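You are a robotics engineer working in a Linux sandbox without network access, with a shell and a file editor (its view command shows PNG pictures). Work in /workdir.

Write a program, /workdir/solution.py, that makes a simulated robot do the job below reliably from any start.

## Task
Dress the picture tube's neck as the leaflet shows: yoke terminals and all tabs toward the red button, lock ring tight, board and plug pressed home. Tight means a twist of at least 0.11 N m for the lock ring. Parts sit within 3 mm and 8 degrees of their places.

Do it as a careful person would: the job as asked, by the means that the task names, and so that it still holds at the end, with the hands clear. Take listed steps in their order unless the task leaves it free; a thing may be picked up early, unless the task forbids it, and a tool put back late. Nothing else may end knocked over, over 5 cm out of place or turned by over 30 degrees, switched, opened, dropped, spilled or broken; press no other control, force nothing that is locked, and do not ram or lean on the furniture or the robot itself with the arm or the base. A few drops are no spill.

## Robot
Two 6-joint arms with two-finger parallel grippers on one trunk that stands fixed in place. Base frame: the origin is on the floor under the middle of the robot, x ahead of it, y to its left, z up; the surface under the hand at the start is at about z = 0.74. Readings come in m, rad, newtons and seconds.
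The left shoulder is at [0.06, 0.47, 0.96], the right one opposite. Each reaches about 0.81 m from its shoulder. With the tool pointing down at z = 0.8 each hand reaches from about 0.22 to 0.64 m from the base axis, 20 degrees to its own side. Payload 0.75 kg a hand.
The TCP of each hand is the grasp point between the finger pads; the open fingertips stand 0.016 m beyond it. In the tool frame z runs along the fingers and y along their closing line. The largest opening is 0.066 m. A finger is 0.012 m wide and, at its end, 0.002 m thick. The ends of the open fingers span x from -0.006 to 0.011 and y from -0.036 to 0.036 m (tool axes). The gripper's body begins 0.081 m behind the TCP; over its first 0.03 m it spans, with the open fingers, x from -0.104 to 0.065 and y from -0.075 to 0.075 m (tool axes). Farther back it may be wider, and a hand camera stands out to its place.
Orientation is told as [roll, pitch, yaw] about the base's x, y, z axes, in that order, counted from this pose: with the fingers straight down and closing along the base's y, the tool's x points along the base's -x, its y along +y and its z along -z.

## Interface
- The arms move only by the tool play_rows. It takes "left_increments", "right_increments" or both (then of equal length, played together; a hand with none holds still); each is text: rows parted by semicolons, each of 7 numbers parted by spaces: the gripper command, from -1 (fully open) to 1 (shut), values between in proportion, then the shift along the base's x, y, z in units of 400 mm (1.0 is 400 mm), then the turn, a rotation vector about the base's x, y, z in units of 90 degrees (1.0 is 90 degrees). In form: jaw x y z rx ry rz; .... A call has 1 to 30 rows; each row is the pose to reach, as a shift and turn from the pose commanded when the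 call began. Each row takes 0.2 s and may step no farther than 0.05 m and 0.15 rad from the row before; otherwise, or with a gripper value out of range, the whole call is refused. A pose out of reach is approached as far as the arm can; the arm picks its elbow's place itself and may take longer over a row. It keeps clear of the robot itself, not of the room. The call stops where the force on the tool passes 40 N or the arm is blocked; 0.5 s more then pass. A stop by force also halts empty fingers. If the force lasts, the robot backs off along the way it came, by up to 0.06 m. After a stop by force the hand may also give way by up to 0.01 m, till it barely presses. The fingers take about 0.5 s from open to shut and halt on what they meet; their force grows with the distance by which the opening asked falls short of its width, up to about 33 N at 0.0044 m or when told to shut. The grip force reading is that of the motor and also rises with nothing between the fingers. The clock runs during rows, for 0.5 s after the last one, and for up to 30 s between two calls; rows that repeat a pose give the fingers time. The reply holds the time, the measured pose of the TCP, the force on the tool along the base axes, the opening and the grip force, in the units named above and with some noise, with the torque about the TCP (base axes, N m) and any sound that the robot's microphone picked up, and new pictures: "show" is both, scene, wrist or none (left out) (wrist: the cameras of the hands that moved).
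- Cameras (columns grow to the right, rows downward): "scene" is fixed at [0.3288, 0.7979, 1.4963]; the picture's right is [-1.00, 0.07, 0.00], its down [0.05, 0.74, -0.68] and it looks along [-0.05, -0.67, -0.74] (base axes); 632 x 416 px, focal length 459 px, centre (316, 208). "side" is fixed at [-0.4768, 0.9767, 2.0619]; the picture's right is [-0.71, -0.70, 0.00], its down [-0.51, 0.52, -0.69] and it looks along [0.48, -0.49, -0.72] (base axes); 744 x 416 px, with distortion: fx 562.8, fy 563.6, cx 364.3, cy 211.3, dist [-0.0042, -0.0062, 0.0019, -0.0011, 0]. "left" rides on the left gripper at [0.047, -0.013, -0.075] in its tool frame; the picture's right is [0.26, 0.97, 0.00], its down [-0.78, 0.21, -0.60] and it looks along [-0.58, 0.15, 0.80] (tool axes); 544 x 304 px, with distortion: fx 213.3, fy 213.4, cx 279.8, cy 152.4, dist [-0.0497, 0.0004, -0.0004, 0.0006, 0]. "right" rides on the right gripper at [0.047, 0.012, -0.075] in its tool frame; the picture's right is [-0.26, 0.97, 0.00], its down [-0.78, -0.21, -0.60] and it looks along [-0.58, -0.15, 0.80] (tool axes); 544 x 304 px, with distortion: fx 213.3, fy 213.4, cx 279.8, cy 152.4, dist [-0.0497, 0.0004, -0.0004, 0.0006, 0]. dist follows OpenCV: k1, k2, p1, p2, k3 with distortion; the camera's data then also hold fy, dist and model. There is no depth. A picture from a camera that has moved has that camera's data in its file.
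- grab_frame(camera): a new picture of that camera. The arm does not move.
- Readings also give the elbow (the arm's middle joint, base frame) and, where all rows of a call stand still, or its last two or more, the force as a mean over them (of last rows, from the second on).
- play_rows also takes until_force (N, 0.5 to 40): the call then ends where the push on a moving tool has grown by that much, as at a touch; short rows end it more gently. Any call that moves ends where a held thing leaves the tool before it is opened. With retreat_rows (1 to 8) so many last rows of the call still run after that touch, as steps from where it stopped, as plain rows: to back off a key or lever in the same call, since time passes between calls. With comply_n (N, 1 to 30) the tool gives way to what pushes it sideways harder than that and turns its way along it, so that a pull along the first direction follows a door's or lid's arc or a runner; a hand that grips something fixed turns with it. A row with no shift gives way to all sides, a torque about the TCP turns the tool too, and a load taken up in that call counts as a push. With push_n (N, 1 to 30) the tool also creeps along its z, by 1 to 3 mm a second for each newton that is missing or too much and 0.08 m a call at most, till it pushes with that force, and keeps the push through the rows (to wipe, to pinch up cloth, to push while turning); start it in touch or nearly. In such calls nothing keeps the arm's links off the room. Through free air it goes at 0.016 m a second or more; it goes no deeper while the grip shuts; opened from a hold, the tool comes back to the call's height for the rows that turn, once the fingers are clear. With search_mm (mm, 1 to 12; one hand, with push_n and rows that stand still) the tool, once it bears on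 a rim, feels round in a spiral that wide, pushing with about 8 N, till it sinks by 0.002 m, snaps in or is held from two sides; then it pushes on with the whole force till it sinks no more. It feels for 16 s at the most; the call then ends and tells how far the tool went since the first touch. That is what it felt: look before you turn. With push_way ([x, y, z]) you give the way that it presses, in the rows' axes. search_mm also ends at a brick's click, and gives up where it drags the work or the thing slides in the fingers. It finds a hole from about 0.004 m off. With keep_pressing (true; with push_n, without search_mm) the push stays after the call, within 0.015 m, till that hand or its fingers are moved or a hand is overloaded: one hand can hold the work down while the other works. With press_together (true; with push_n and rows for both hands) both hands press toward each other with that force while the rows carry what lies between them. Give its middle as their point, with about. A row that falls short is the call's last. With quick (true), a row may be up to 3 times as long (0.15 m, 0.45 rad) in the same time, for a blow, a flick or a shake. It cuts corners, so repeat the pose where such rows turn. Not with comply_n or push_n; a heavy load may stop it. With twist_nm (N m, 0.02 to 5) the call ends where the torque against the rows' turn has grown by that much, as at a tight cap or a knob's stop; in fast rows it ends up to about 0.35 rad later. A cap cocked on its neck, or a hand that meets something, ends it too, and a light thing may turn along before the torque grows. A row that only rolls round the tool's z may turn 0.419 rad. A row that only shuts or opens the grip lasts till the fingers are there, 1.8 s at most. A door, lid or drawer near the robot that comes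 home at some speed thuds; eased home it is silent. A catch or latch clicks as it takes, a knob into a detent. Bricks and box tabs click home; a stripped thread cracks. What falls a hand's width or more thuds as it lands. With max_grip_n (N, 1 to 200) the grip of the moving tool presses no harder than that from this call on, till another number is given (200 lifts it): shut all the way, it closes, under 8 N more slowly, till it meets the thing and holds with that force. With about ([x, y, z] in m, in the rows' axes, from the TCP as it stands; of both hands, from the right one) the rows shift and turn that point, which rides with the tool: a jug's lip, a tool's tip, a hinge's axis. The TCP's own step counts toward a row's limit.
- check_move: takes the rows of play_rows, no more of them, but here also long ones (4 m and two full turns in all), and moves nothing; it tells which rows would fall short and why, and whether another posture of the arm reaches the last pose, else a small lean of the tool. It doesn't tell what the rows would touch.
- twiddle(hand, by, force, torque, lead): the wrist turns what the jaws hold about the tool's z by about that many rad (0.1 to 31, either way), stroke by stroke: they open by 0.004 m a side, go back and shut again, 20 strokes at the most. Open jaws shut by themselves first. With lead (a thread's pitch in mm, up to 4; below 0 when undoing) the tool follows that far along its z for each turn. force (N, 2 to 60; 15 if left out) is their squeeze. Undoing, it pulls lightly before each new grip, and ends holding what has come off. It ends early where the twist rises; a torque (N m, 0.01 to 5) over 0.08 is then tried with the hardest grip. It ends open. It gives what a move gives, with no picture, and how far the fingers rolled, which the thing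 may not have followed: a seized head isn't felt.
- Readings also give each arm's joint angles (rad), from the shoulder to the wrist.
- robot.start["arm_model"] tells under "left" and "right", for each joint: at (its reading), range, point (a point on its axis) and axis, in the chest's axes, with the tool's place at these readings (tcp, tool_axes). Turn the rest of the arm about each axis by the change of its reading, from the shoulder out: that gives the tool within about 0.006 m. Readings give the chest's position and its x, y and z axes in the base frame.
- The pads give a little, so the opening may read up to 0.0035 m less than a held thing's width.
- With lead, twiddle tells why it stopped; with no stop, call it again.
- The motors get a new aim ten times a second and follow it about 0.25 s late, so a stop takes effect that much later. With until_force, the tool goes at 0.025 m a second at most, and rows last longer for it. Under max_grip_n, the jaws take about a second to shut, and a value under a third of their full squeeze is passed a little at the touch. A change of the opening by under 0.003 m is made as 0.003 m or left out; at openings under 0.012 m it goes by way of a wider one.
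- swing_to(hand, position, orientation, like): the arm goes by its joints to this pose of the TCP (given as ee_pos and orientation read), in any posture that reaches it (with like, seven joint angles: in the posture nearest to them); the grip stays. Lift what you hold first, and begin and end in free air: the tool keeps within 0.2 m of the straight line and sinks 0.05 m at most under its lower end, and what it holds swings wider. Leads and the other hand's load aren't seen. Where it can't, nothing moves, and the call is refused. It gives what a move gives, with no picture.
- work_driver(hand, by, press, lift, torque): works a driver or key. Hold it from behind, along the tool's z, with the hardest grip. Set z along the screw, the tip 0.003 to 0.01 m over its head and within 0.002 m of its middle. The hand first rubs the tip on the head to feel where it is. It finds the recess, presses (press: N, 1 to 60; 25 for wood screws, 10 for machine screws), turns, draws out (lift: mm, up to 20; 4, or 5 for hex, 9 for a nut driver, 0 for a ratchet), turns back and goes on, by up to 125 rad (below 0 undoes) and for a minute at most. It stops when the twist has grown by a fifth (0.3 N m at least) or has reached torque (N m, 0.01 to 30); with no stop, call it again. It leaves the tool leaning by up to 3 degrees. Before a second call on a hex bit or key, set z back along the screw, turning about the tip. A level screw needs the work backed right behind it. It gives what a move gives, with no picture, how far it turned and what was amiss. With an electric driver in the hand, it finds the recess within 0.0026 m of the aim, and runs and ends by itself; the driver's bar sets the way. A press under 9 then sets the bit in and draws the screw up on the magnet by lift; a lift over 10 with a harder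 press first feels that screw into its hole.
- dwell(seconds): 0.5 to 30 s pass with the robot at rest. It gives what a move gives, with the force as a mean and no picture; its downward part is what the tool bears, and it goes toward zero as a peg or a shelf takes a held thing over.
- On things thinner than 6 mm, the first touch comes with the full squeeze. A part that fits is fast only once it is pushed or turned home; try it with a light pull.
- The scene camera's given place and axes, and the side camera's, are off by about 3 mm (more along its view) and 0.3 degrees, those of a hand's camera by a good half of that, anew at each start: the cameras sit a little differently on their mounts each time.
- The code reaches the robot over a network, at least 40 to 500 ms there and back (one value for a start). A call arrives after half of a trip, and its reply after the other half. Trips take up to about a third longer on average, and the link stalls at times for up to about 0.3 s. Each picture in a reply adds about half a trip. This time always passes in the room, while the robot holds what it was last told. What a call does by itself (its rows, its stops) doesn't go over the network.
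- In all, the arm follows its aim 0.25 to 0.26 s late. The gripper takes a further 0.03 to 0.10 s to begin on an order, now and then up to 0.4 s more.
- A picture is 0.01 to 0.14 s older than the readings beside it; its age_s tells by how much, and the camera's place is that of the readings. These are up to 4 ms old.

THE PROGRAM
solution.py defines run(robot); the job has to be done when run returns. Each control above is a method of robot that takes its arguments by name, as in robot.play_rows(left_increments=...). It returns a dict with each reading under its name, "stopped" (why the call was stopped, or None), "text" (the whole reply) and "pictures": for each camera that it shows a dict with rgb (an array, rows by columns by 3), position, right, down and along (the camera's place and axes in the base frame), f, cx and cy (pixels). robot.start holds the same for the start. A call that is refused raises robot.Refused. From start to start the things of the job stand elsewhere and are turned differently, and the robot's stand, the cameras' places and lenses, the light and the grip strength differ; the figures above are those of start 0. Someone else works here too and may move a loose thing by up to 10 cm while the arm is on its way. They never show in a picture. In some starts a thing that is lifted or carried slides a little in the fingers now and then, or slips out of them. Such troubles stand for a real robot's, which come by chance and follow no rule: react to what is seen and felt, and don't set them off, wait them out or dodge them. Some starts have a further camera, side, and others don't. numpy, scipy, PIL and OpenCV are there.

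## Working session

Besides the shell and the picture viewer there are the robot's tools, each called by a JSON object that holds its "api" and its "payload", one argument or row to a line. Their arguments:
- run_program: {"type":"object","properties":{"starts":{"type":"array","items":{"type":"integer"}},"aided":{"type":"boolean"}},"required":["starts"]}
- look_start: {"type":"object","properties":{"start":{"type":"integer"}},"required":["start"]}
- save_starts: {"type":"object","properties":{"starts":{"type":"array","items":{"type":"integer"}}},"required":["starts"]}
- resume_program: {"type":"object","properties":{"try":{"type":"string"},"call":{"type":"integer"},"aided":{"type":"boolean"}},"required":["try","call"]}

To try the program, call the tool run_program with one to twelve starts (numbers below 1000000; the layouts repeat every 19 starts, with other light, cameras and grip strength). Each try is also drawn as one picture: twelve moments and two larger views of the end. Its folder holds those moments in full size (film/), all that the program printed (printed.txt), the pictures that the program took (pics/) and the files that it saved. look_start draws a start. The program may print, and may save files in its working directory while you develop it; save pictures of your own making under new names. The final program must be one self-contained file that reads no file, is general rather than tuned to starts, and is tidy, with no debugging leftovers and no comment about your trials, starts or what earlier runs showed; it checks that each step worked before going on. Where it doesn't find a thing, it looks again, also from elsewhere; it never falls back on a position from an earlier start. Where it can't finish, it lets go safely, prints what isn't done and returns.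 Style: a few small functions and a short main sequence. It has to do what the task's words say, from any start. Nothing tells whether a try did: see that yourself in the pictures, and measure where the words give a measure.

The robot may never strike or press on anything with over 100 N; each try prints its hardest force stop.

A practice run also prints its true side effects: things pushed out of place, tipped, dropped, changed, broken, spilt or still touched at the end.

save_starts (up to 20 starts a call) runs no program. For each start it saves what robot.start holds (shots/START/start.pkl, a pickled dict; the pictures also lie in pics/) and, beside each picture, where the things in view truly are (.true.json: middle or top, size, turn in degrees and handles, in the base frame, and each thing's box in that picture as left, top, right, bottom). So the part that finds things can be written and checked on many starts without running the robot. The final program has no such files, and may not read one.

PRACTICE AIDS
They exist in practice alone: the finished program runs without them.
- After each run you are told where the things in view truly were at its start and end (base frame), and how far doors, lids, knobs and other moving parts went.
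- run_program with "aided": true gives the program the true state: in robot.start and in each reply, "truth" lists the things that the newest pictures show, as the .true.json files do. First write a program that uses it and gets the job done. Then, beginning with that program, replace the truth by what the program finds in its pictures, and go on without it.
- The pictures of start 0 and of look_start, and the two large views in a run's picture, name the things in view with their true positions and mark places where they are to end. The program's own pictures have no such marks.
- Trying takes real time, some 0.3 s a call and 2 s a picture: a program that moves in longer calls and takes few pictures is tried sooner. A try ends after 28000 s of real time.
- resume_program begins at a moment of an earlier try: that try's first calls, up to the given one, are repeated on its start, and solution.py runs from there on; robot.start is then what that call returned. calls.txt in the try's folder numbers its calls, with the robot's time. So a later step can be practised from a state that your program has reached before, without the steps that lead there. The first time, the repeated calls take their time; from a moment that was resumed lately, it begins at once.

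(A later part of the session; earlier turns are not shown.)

```bash
cd /workdir; ls; ls src tools dev old; wc -l src/*.py
```

```text
__pycache__
dev
old
pics
runs
shots
solution.py
src
start0
tools
v
dev:
base0.py
c1.py
d1.py
e1.py
e2.py
e3.py
e4.py
k2.py
kin.py
m1.py
m2.py
m3.py
m4.py
m5.py
r1.py
r2.py
rec.py
resume.txt
s1.py
trials.py
vis0.py
x1.py
x2.py
x3.py
x4.py
x5.py
x6.py

old:
10_geom.py
20_arm.py
src_041
src_047
src_048
src_052
x48

src:
10_geom.py
15_shapes.py
20_arm.py
30_vision.py
40_map.py
50_bench.py
55_ways.py
60_hold.py
65_seat.py
70_finish.py

tools:
ang.py
ang2.py
b1.py
bp.py
build.sh
bundle.py
c1.py
col.py
crop.py
d1.py
dim.py
dims.py
ed.py
fg.py
fr.py
fr2.py
g1.py
g2.py
gl.py
gs.py
gs2.py
ik1.py
j.py
jumps.py
k1.py
k2.py
k3.py
k4.py
l7.py
lib.py
m2a.py
mkcp.py
mont.py
names.py
p1.py
p2.py
p3.py
p4.py
p5.py
pic.py
pl.py
pose.py
q1.py
q2.py
q3.py
r1.py
r2.py
sl.py
sv.py
sv2.py
sv3.py
sw.py
t2.py
t3.py
t4.py
t5.py
t6.py
t7.py
tr.py
tube.py
vt.py
w1.py
w2.py
wall.py
y1.py
y10.py
y2.py
y3.py
y4.py
y5.py
y6.py
y7.py
y8.py
y9.py
   124 src/10_geom.py
   181 src/15_shapes.py
   256 src/20_arm.py
   240 src/30_vision.py
   106 src/40_map.py
   230 src/50_bench.py
   218 src/55_ways.py
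   379 src/60_hold.py
   194 src/65_seat.py
   222 src/70_finish.py
  2150 total
```

```bash
cd /workdir; cat src/10_geom.py src/15_shapes.py src/20_arm.py
```

```text
import contextlib
import functools
import itertools
from dataclasses import dataclass, field

import cv2
import numpy as np
from scipy import ndimage
from scipy.spatial import ConvexHull
from scipy.spatial.transform import Rotation

MM = 0.001
DEG = np.pi / 180
X, Y, Z = np.eye(3)
SKEW = np.array([np.cross(np.eye(3), axis).ravel() for axis in (X, Y, Z)])
inverse = np.linalg.inv


class Trouble(Exception):
    """A step did not work out."""


class Lost(Exception):
    """A thing is not to be found, so the job cannot go on."""


class BadGrip(Trouble):
    """The held part has to be laid down and taken anew."""


# ---------------------------------------------------------------- geometry
# Poses are 4 x 4 matrices. Most helpers also take whole stacks of their arguments.

def length(vector):
    return np.sqrt(np.square(vector).sum(-1))


def unit(vector):
    return vector / (length(vector)[..., None] + 1e-12)


def wrap(angle, period=2 * np.pi):
    return (angle + period / 2) % period - period / 2


def ramp(value, zero, one):
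    return np.clip((value - zero) / (one - zero), 0, 1)


def rot(vector):
    """Rotation matrix of a rotation vector."""
    vector = np.asarray(vector, float)
    angle = length(vector)[..., None, None] + 1e-12
    skew = (vector @ SKEW).reshape(*vector.shape, 3) / angle
    return np.eye(3) + np.sin(angle) * skew + (1 - np.cos(angle)) * skew @ skew


def turn(axis, angle):
    return rot(np.multiply.outer(angle, axis))


def frame(origin=(0, 0, 0), axes=np.eye(3)):
    pose = np.zeros(np.broadcast_shapes(np.shape(origin)[:-1], np.shape(axes)[:-2]) + (4, 4))
    pose[..., :3, :3], pose[..., :3, 3], pose[..., 3, 3] = axes, origin, 1
    return pose


def spot(pose):
    return pose[..., :3, 3]


def upright(origin, yaw=0.0):
    return frame(origin, turn(Z, yaw))


def apply(pose, points):
    return points @ np.swapaxes(pose[..., :3, :3], -1, -2) + spot(pose)[..., None, :]


def shifted(pose, shift):
    return frame(spot(pose) + shift, pose[..., :3, :3])


def nudge(change):
    """The pose given by six numbers: a shift and a rotation vector."""
    return frame(change[..., :3], rot(change[..., 3:6]))


def offset(a, b):
    """The six numbers that lead from pose a to pose b, in a's axes."""
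    step = inverse(a) @ b
    turned = Rotation.from_matrix(step[..., :3, :3].reshape(-1, 3, 3)).as_rotvec()
    return np.concatenate([spot(step), turned.reshape(spot(step).shape)], -1)


def gap(a, b):
    """Distance and angle between two poses."""
    step = offset(a, b)
    return length(step[..., :3]), length(step[..., 3:])


def heading(pose):
    return np.arctan2(pose[..., 1, 0], pose[..., 0, 0])


def angle_between(a, b):
    return np.arccos(np.clip((a * b).sum(-1), -1, 1))


def slant(pose):
    """Angle between a pose's z axis and the vertical."""
    return angle_between(pose[..., :3, 2], Z)


def hand_axes(yaw, lean=0.0):
    """Tool axes with the fingers down, then leant so that they point along the yaw."""
    return turn(Z, yaw) @ turn(Y, np.pi - lean)


def linearise(function, count):
    """Value and derivatives at zero of a function of count numbers."""
    values = function(np.eye(count + 1, count, -1) * 1e-5)
    return values[0], np.moveaxis(values[1:] - values[0], 0, -1) / 1e-5


# ---------------------------------------------------------------- shapes (sizes in millimetres)

class Pipe:
    """An upright cylinder, hollow if it has a bore. Edges are measured only where their rounding is given."""

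    def __init__(self, colour, radius, bore, heights, rounding=None):
        self.colour, self.rounding = colour, rounding
        self.radius, self.bore = radius * MM, bore * MM
        self.low, self.high = np.array(heights) * MM
        self.points = np.concatenate([self.circle(self.radius, z, 6 * MM)
                                      for z in np.linspace(self.low, self.high, 2 + int((self.high - self.low) / 0.015))])

    @staticmethod
    def circle(radius, z, spacing):
        angles = np.linspace(0, 2 * np.pi, int(2 * np.pi * radius / spacing) + 4, endpoint=False)
        return np.column_stack([radius * np.cos(angles), radius * np.sin(angles), np.full(len(angles), z)])

    @staticmethod
    def within(radius, origin, rays):
        a, b = np.square(rays[:, :2]).sum(1) + 1e-12, rays[:, :2] @ origin[:2]
        square = b * b - a * (origin[:2] @ origin[:2] - radius ** 2)
        root = np.where(square > 0, np.sqrt(abs(square)), -np.inf)
        return (-b - root) / a, (-b + root) / a

    def hit(self, origin, rays):
        """How far along each ray the solid begins."""
        ends = np.array([[self.low - origin[2]], [self.high - origin[2]]]) / (rays[:, 2] + 1e-12)
        enter, leave = self.within(self.radius, origin, rays)
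        near, far = np.maximum(ends.min(0), enter), np.minimum(ends.max(0), leave)
        if self.bore:
            enter, leave = self.within(self.bore, origin, rays)
            near = np.where((enter < near) & (near < leave), leave, near)
        return np.where((0 < near) & (near < far), near, np.inf)

    def distance(self, points):
        r = length(points[:, :2])
        across = np.maximum(r - self.radius, self.bore - r if self.bore else -1)
        along = np.maximum(self.low - points[:, 2], points[:, 2] - self.high)
        return np.where((across > 0) & (along > 0), np.hypot(across, along), np.maximum(across, along))

    def edges(self, eye, spacing):
        """Points on the rims and on the outline as seen from eye, each with the edge's direction."""
        for radius, z in itertools.product({self.radius, self.bore} - {0}, (self.low, self.high)):
            points = self.circle(radius, z, spacing)
            yield points, unit(np.cross(Z, points))
        if length(eye[:2]) > self.radius:
            heights = np.arange(self.low + spacing, self.high - spacing, spacing)
            for side in (-1, 1):
                angle = np.arctan2(eye[1], eye[0]) + side * np.arccos(self.radius / length(eye[:2]))
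                yield turn(Z, angle)[:, 0] * self.radius + np.outer(heights, Z), np.tile(Z, (len(heights), 1))


class Block:
    """A box, or a tapered one if its far end has other sides."""

    def __init__(self, colour, xs, ys, heights, rounding=None, far=None, spacing=12):
        self.colour, self.rounding = colour, rounding
        self.low, self.high = np.array(sorted(heights)) * MM
        ends = zip(((xs, ys), far or (xs, ys)), heights)
        self.corners = np.array([[[(x, y, z) for y in end[1]] for x in end[0]] for end, z in ends]) * MM
        self.planes = np.unique(ConvexHull(self.corners.reshape(-1, 3)).equations.round(9), axis=0)
        points = self.corners
        for axis in range(3):
            count = min(2 + int(length(np.diff(self.corners, axis=axis)).max() / MM / spacing), 12)
            points = np.linspace(points.take(0, axis), points.take(1, axis), count, axis=axis)
        points = points.reshape(-1, 3)
        self.points = points[self.distance(points) > -0.1 * MM]

    def hit(self, origin, rays):
        """How far along each ray the solid begins."""
        rate = self.planes[:, :3] @ rays.T + 1e-12
        crossing = -(self.planes @ np.append(origin, 1))[:, None] / rate
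        near, far = np.where(rate < 0, crossing, 0).max(0), np.where(rate > 0, crossing, np.inf).min(0)
        return np.where((0 < near) & (near < far), near, np.inf)

    def distance(self, points):
        return (self.planes[:, :3] @ points.T + self.planes[:, 3:]).max(0)

    def edges(self, eye, spacing):
        """Points on the edges, each with the edge's direction."""
        for axis in range(3):
            for a, b in zip(*(self.corners.take(end, axis).reshape(4, 3) for end in (0, 1))):
                points = np.linspace(a, b, 2 + int(length(b - a) / spacing))[1:-1]
                yield points, np.tile(unit(b - a), (len(points), 1))


class Shape:
    """Solids that belong together. The origin is under the middle; tabs and terminals point along x."""

    def __init__(self, *solids, period=2 * np.pi, level=None):
        self.solids, self.period = solids, period
        self.points = np.concatenate([solid.points for solid in solids])
        self.height = self.points[:, 2].max()
        self.level = self.height if level is None else level * MM
        self.size = length(self.points).max()
        self.radius = length(self.points[:, :2]).max()
        self.colours = sorted({solid.colour for solid in solids} - {"any", "shade"})

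    def distance(self, pose, points):
        local = apply(inverse(pose), points)
        return np.min([solid.distance(local) for solid in self.solids], axis=0)


def cast(rays, placed):
    """Depth and colour of what rays from the origin meet first among (shape, pose) pairs."""
    depth, colour = np.full(len(rays), np.inf), np.full(len(rays), "any", "U8")
    for shape, pose in placed:
        origin, local = spot(inverse(pose)), rays @ pose[:3, :3]
        for solid in shape.solids:
            hit = solid.hit(origin, local)
            nearer = hit < depth
            depth[nearer], colour[nearer] = hit[nearer], solid.colour
    return depth, colour


def bottom(shape, pose):
    """The height of a shape's lowest point."""
    return (pose[..., 2, :3] @ shape.points.T).min(-1) + pose[..., 2, 3]


def plus_minus(*halves):
    return [(-half, half) for half in halves]


def magnet(colour):
    return Shape(Pipe(colour, 23, 15.3, (0, 4), 1.6), Block(colour, (21, 33), (-5, 5), (0.5, 3.1), 1.2))


@functools.cache
def finger_pair(opening, margin):
    inner = opening / 2 - margin
    return Shape(*(Block("any", (-2 - margin, 8 + margin), (side * inner, side * (inner + 2 + 2 * margin)),
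                         (16 + margin, -56), far=((-33 - margin, 34 + margin), (side * (inner + 5), side * (inner + 29))),
                         spacing=7) for side in (-1, 1)))


def fingers(opening, margin=0):
    """The fingers in the tool frame."""
    return finger_pair(round(opening / MM), margin)


ROUND = 0.0
SHAPES = {
    "cushion": Shape(Pipe("black", 28, 19.3, (0, 6), 3), period=ROUND),
    "yoke": Shape(Pipe("cream", 15.1, 13, (38, 86), 4), Pipe("cream", 13.5, 11.6, (38, 86), 0),
                  Pipe("shade", 12, 0, (38, 72)), Pipe("cream", 23.1, 0, (33.5, 37.8), 1),
                  Block("cream", (22.2, 32.9), (-10.7, 10.7), (11.3, 29.8), 0.5), Pipe("copper", 29.1, 0, (0, 10), 1),
                  Pipe("copper", 25.5, 0, (0, 21)), Pipe("any", 21.5, 0, (21, 34)), level=45),
    "red ring": magnet("red"), "blue ring": magnet("blue"), "yellow ring": magnet("yellow"),
    "spacer": Shape(Pipe("grey", 21.2, 15.5, (0, 3), 1.4), period=ROUND),
    "lock ring": Shape(Pipe("white", 21, 15.2, (10.5, 12), 1.4), Pipe("any", 21, 15.2, (0, 10.5)), period=ROUND),
    "board": Shape(Block("green", *plus_minus(23, 23), (13, 14.8), 0.5),
                   Block("dark", *plus_minus(6, 10), (14.8, 24.7), 1.5),
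                   Block("pale", *plus_minus(8, 10), (0.1, 13)), Block("any", *plus_minus(5, 7), (0, 1)), period=np.pi, level=15),
    "plug": Shape(Block("orange", *plus_minus(6, 10), (0, 16), 1.2),
                  *(Block("brass", (-1.2, 1.2), (y - 1.2, y + 1.2), (-7.5, 0), 1.2) for y in (-5, 5)),
                  period=np.pi, level=8),
    "holder": Shape(Block("wood", *plus_minus(11, 15), (0, 10), 1), period=np.pi),
    "tube": Shape(Block("wood", *plus_minus(76, 92), (2, 8), 4), Block("felt", *plus_minus(71, 87), (0, 9)),
                  Block("slate", *plus_minus(52, 68), (8, 28), far=plus_minus(65, 82)),
                  Block("slate", *plus_minus(65, 82), (28, 68), far=plus_minus(28, 28)),
                  Block("red", (40, 53), (-7, 7), (50, 59)),
                  Pipe("glass", 30, 0, (68.5, 69.7), 0), Pipe("glass", 15, 0, (69.7, 80)),
                  Pipe("glass", 11.5, 0, (69.7, 174), 5), Block("dark", *plus_minus(4.9, 7.1), (174, 185), 2), level=10),
}
# In the shadow of the hand the lock ring's top is no lighter than its sides.
HELD_SHAPES = {**SHAPES, "lock ring": Shape(Pipe("pale", 21.3, 15.3, (0, 12), 1.4), period=ROUND)}
SOLDER_PADS = np.array([(x, y, 14.8) for x, y in
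                        ((-18, 14.5), (20, 8), (-13, 9.5), (-17, -8.5), (-14.5, 17.5), (21, -10.5))]) * MM
REST = Shape(Block("any", *plus_minus(29, 6.5), (-8, 0)))
PLATFORM = Shape(Block("any", (-300, 195), (-800, 800), (700, 835), spacing=999))
# Placed like the tube: the leaflet, the shelves on the left, and the neighbour's things on the right.
SURROUNDINGS = Shape(Block("any", (128, 335), (-215, 215), (0, 270), far=((320, 335), (-215, 215)), spacing=999),
                     Block("any", (60, 600), (600, 1000), (0, 900), spacing=999),
                     Block("any", (-200, 400), (-1000, -590), (0, 110), spacing=999),
                     Block("any", (190, 400), (-900, -420), (0, 270), spacing=999))
JOB_BOARD = Shape(Block("any", (-200, 330), (-360, 360), (-20, 0), spacing=999))
HAND = Shape(Block("any", (-26, 26), (-79, 79), (-96, -74)), Block("any", (37, 58), (-22, 22), (-88, -66)),
             Block("any", (-42, 24), (-36, 36), (-135, -82)), Block("any", (-116, -42), (-36, 36), (-138, -94)),
             Pipe("any", 44, 0, (-230, -135)))

# ---------------------------------------------------------------- the arms

JOINTS = [0, 1, 3, 4, 5, 6]
OPEN = 0.066
FINGERTIP = np.array([3, 0, 16]) * MM
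# Spread of the reading errors: joint zeros, sag of three joints, base shift, camera mount.
ERROR_SPREAD = np.array([12, 15, 15, 40, 50, 40, 8, 6, 3, 12, 12, 12, 1.5, 1.5, 1.5, 3, 3, 3]) * MM
# Torque (N m) on each joint from the upper arm, the forearm and the hand when they stick out level.
GRAVITY = np.array([[0, 6.9, 0, 0, 0, 0], [0, 4.1, 4.1, 0, 0, 0], [0, 0.8, 0.8, 0, 0.8, 0]])
COMPLIANCE = 0.0027  # rad for each N m
FRICTION = np.array([4, 2, 2, 2.3, 2.5, 6.5]) * MM
NEGLIGIBLE = np.array([0.8, 0.8, 1, 1.5, 1.5, 4]) * MM


def camera_pose(picture):
    axes = np.column_stack([picture["right"], picture["down"], picture["along"]])
    return frame(picture["position"], Rotation.from_matrix(axes).as_matrix())


class Kinematics:
    """Where one arm is at given joint readings, allowing for the errors of those readings."""

    def __init__(self, start, name):
        model = start["arm_model"][name]
        points = np.array(model["point"])[JOINTS]
        upper = points[2] - points[1]
        self.name, self.side = name, np.sign(model["axis"][0][2])
        self.shoulder = points[1] + start["chest position"]
        self.upper, self.fore, self.hand = length(np.array([upper, points[4] - points[2], model["tcp"] - points[4]]))
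        self.crank = np.arctan2(upper @ turn(Z, self.side * model["at"][0])[:, 0], upper[2]) - model["at"][1]
        self.limits = np.array(model["range"])[JOINTS].T
        self.errors = np.zeros(len(ERROR_SPREAD))
        tool = self.forward(np.array(start[name + "_joint angles"])[JOINTS])
        self.mount = inverse(tool) @ camera_pose(start["pictures"][name])

    def links(self, q):
        """Elbow, wrist and tool axes at joint angles q."""
        q = np.moveaxis(q, -1, 0)
        swivel = turn(Z, self.side * q[0])
        elbow = self.shoulder + self.upper * (swivel @ turn(Y, q[1] + self.crank))[..., 2]
        forearm = swivel @ turn(Y, q[1] + q[2])
        axes = forearm @ turn(Z, self.side * q[3]) @ turn(Y, q[4]) @ turn(Z, self.side * q[5])
        return elbow, elbow + self.fore * forearm[..., 2], axes

    def forward(self, q):
        _, wrist, axes = self.links(q)
        return frame(wrist + self.hand * axes[..., 2], axes)

    def backward(self, pose, roll):
        """Joint angles for a tool pose, with the elbow up and the forearm's roll nearest to the given one."""
        w = np.moveaxis(spot(pose) - self.hand * pose[..., :3, 2] - self.shoulder, -1, 0)
        cosine = (np.square(w).sum(0) - self.upper ** 2 - self.fore ** 2) / (2 * self.upper * self.fore)
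        bend, bearing = np.arccos(np.clip(cosine, -1, 1)), np.arctan2(w[1], w[0])
        rise = np.arctan2(np.hypot(w[0], w[1]), w[2]) - np.arctan2(self.fore * np.sin(bend), self.upper + self.fore * cosine)
        m = turn(Y, -rise - bend) @ turn(Z, -bearing) @ pose[..., :3, :3]
        flip = np.where(np.cos(self.side * np.arctan2(m[..., 1, 2], m[..., 0, 2]) - roll) < 0, -1, 1)
        return np.stack([self.side * bearing, rise - self.crank, bend + self.crank,
                         self.side * np.arctan2(flip * m[..., 1, 2], flip * m[..., 0, 2]),
                         flip * np.arccos(np.clip(m[..., 2, 2], -1, 1)),
                         self.side * np.arctan2(flip * m[..., 2, 1], -flip * m[..., 2, 0])], -1)

    def levers(self, q):
        """How far the upper arm, the forearm and the hand stick out, as shares of their lengths."""
        return np.sin(q @ np.array([[0, 0, 0], [1, 1, 1], [0, 1, 1], [0, 0, 0], [0, 0, 1], [0, 0, 0]]) + self.crank * X)

    def offsets(self, q, errors):
        return errors[..., :6] + (errors[..., 6:9] * self.levers(q)) @ np.eye(6)[[1, 2, 4]]

    def tool_at(self, q, errors=None):
        """Where the tool truly is when the joints read q."""
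        errors = self.errors if errors is None else errors
        return shifted(self.forward(q + self.offsets(q, errors)), errors[..., 9:12])

    def camera_at(self, q, errors=None):
        errors = self.errors if errors is None else errors
        return self.tool_at(q, errors) @ self.mount @ nudge(errors[..., 12:])

    def joints_for(self, pose, roll=0.0):
        """The readings at which the tool is truly at the pose."""
        q = self.backward(shifted(pose, -self.errors[9:12]), roll)
        return q - self.offsets(q - self.errors[:6], self.errors)

    def room(self, q):
        """How far (rad) joint angles are from their limits and from a stretched or folded elbow."""
        limits = np.minimum(q - self.limits[0], self.limits[1] - q).min(-1)
        return np.minimum(limits, np.minimum((q[..., 2] - self.crank - 0.16) / 2, 2.85 - q[..., 2]))


class Arm(Kinematics):
    """One arm in motion. It aims past its goal by the sag and the friction of its joints, and learns both."""

    def __init__(self, robot, name):
        super().__init__(robot.start, name)
        self.robot, self.jaw, self.snapped = robot, -1.0, False
        self.read(robot.start)
        self.aim, self.looks, self.tints = self.q, [], []
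        self.lag, self.friction = np.zeros(6), FRICTION.copy()
        self.held, self.grip = None, frame()

    @property
    def pose(self):
        return self.tool_at(self.q)

    @property
    def eye(self):
        """The camera's pose in the tool frame."""
        return self.mount @ nudge(self.errors[12:])

    def read(self, reply):
        self.reply = reply
        self.q = np.array(reply[self.name + "_joint angles"])[JOINTS]
        self.width = reply[self.name + "_gripper_width"]
        self.snapped |= any(word in (reply.get("heard") or "") for word in ("snap", "click"))
        return not reply["stopped"]

    def aims(self, q, way):
        """What to command so that joints which move this way (1, -1, or 0 at rest) come to q."""
        load = self.levers(q) @ GRAVITY
        return q + self.lag - COMPLIANCE * load + way * (self.friction + COMPLIANCE / 2 * abs(load))

    def pressing(self, q, newtons):
        """What to command so that the fingertips at q press straight down on what is under them."""
        levers = -linearise(lambda step: spot(self.forward(q + step) @ frame(FINGERTIP * Z))[:, 2], 6)[1]
        return self.aims(q, np.clip(levers / 0.05, -1, 1)) + COMPLIANCE * newtons * levers

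    def play(self, aims, **options):
        distance, angle = gap(*self.forward(np.array([self.aim, aims[0]])))
        lead_in = np.linspace(self.aim, aims[0], 2 + int(max(distance / 0.045, angle / 0.145)))
        start, poses = self.forward(self.aim), self.forward(np.array([*lead_in[1:-1], *aims]))
        turns = Rotation.from_matrix(poses[:, :3, :3] @ start[:3, :3].T).as_rotvec()
        rows = np.column_stack([np.full(len(poses), self.jaw), (spot(poses) - spot(start)) / 0.4, turns / (np.pi / 2)])
        text = ";".join(" ".join(f"{value:.6f}" for value in row) for row in rows)
        try:
            done = self.read(self.robot.play_rows(**{self.name + "_increments": text}, **options))
        except self.robot.Refused as refusal:
            raise Trouble(f"a move of the {self.name} arm was refused: {refusal}") from None
        self.aim = aims[-1] if done else self.aims(self.q, 0)
        return done

    def swing(self, q):
        """Go by the joints, through free air. Rows can do that too, but not by way of a straight wrist."""
        aim = self.aims(q, np.sign(q - self.q) * (abs(q - self.q) > 0.02))
        pose = self.forward(aim)
        angles = Rotation.from_matrix(pose[:3, :3] @ hand_axes(0).T).as_euler("xyz")
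        try:
            reply = self.robot.swing_to(hand=self.name, position=spot(pose).tolist(), orientation=angles.tolist(),
                                        like=np.insert(aim, 2, 0).tolist())
        except self.robot.Refused:
            path = np.linspace(self.q, q, 3 + int(abs(q - self.q).sum() / 0.07))[1:]
            straight = np.flatnonzero(abs(path[:, 4]) < 0.2)
            if not len(straight) and q[4] * self.q[4] > 0:
                return all(self.follow(part) for part in np.array_split(path, 1 + len(path) // 26))
            stops = [path[i] for i in (straight[0] - 1, straight[-1] + 1) if 0 < i < len(path) - 1] if len(straight) else []
            if not stops:
                raise Trouble(f"the {self.name} arm cannot swing on from here") from None
            return all(self.swing(stop) for stop in stops + [q])
        self.aim = aim
        return self.read(reply)

    def near(self, goal):
        """The joint readings for a pose close by."""
        return self.q + wrap(self.joints_for(goal, self.q[3]) - self.q)

    def line(self, goal, step):
        """Joint readings along the straight way to a pose."""
        change = offset(self.pose, goal)
        count = min(int(max(length(change[:3]) / step, length(change[3:]) / 0.05)) + 1, 26)
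        path = self.joints_for(self.pose @ nudge(np.linspace(change / count, change, count)), self.q[3])
        path += np.round((self.q - path[0]) / (2 * np.pi)) * 2 * np.pi
        if self.room(path).min() < -0.04 or abs(np.diff(path, axis=0, prepend=[self.q])).max() > 0.5:
            raise Trouble(f"the {self.name} arm cannot go straight on from here")
        return path

    def go(self, goal, step=10 * MM, **options):
        """Go straight to a pose."""
        return self.follow(self.line(goal, step), **options)

    def follow(self, path, free=True, **options):
        """Go by way of these joint readings. In free air the joints are then eased, so that they do not creep on."""
        last, way, aims = self.q, np.zeros(6), []
        for q in path:
            moved = abs(q - last) > NEGLIGIBLE
            way, last = np.where(moved, np.sign(q - last), way), np.where(moved, q, last)
            aims.append(self.aims(last, way))
        if not self.play(aims + aims[-1:] * 2 + [self.aims(last, 0)] * free, **options):
            return False
        if free:
            short = np.clip(last - self.q, -12 * MM, 12 * MM) * abs(way)
            self.lag += 0.5 * short
            self.friction = np.clip(self.friction + 0.15 * short * way, FRICTION - 2 * MM, FRICTION + 5 * MM)
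        return True

    def settle(self, goal, within=0.7 * MM):
        """Go to a pose and correct till the readings agree with it, but do not push against what is in the way."""
        learnt, stalls = (self.lag.copy(), self.friction), 0
        for attempt in range(8):
            before, (distance, angle) = self.pose, gap(self.pose, goal)
            if max(distance, angle * 0.06) < within * (1 + attempt / 8):
                return
            stalls += 2 * (not self.go(goal)) + (distance > 2.5 * MM and gap(before, self.pose)[0] < 0.25 * distance)
            if stalls > 1:
                self.lag, self.friction = learnt
                self.ease()
                break
        if gap(self.pose, goal)[0] > within + 3.5 * MM:
            raise Trouble(f"the {self.name} arm does not get to its place")

    def ease(self):
        """Stop pushing on whatever the hand touches."""
        self.play([self.aims(self.q, 0)] * 2)

    def circling(self, count, radius):
        """Changes of the wrist joints that take the fingers round in small circles, row by row."""
        rows, changes = np.arange(count), np.zeros((count, 6))
        size = radius / self.hand * np.minimum(np.minimum(rows + 1, count - 1 - rows) / 2, 1)
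        changes[:, 3] = size * np.sin(rows * np.pi / 3) / np.sin(self.q[4])
        changes[:, 4] = size * np.cos(rows * np.pi / 3)
        return changes

    def wiggle(self, goal, radius):
        """Creep straight to a pose while the wrist goes round in small circles, so that a tight fit finds its way in."""
        for path in np.split(np.linspace(self.q, self.near(goal), 48), 2):
            self.follow(path + self.circling(len(path), radius))

    def roll(self, angle):
        """Turn the last joint to this angle."""
        path = np.linspace(self.q, np.append(self.q[:5], angle), 2 + int(abs(angle - self.q[5]) / 0.13))[1:]
        for part in np.array_split(path, 1 + len(path) // 23):
            self.follow(part)

    def open_to(self, opening, newtons=200):
        self.jaw = float(np.clip(1 - 2 * opening / OPEN, -1, 1))
        self.play([self.aim] * 3, max_grip_n=newtons)

    def refine(self, given):
        """Sharpen the joint readings with a camera pose, which is free of their steps but has a bias of its own."""
        def tools(bias):
            true = frame(spot(cameras) + bias[:, None, :3], rot(bias[:, None, 3:6]) @ cameras[:, :3, :3])
            return true @ inverse(self.mount @ nudge(bias[:, None, 6:]))

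        self.looks.append((self.forward(self.q), given))
        read, cameras = np.array(self.looks).swapaxes(0, 1)
        errors, slopes = linearise(lambda bias: offset(read, tools(bias)) * [5, 5, 5, 1, 1, 1], 12)
        bias = -np.linalg.lstsq(np.vstack([slopes.reshape(-1, 12), 0.7 * np.eye(6, 12)]),
                                np.append(errors, np.zeros(6)), rcond=None)[0]
        self.q = self.q + wrap(self.backward(tools(bias[None])[0, -1], self.q[3]) - self.q)
        self.mount = self.mount @ nudge(bias[6:])

    def look(self):
        """A new picture from the hand's camera, with the fingers marked as hiding what is behind them."""
        picture = self.robot.grab_frame(camera=self.name)["pictures"][self.name]
        self.refine(camera_pose(picture))
        view = View(picture, self)
        view.hide(fingers(self.width, 2), inverse(self.eye))
        return view
```

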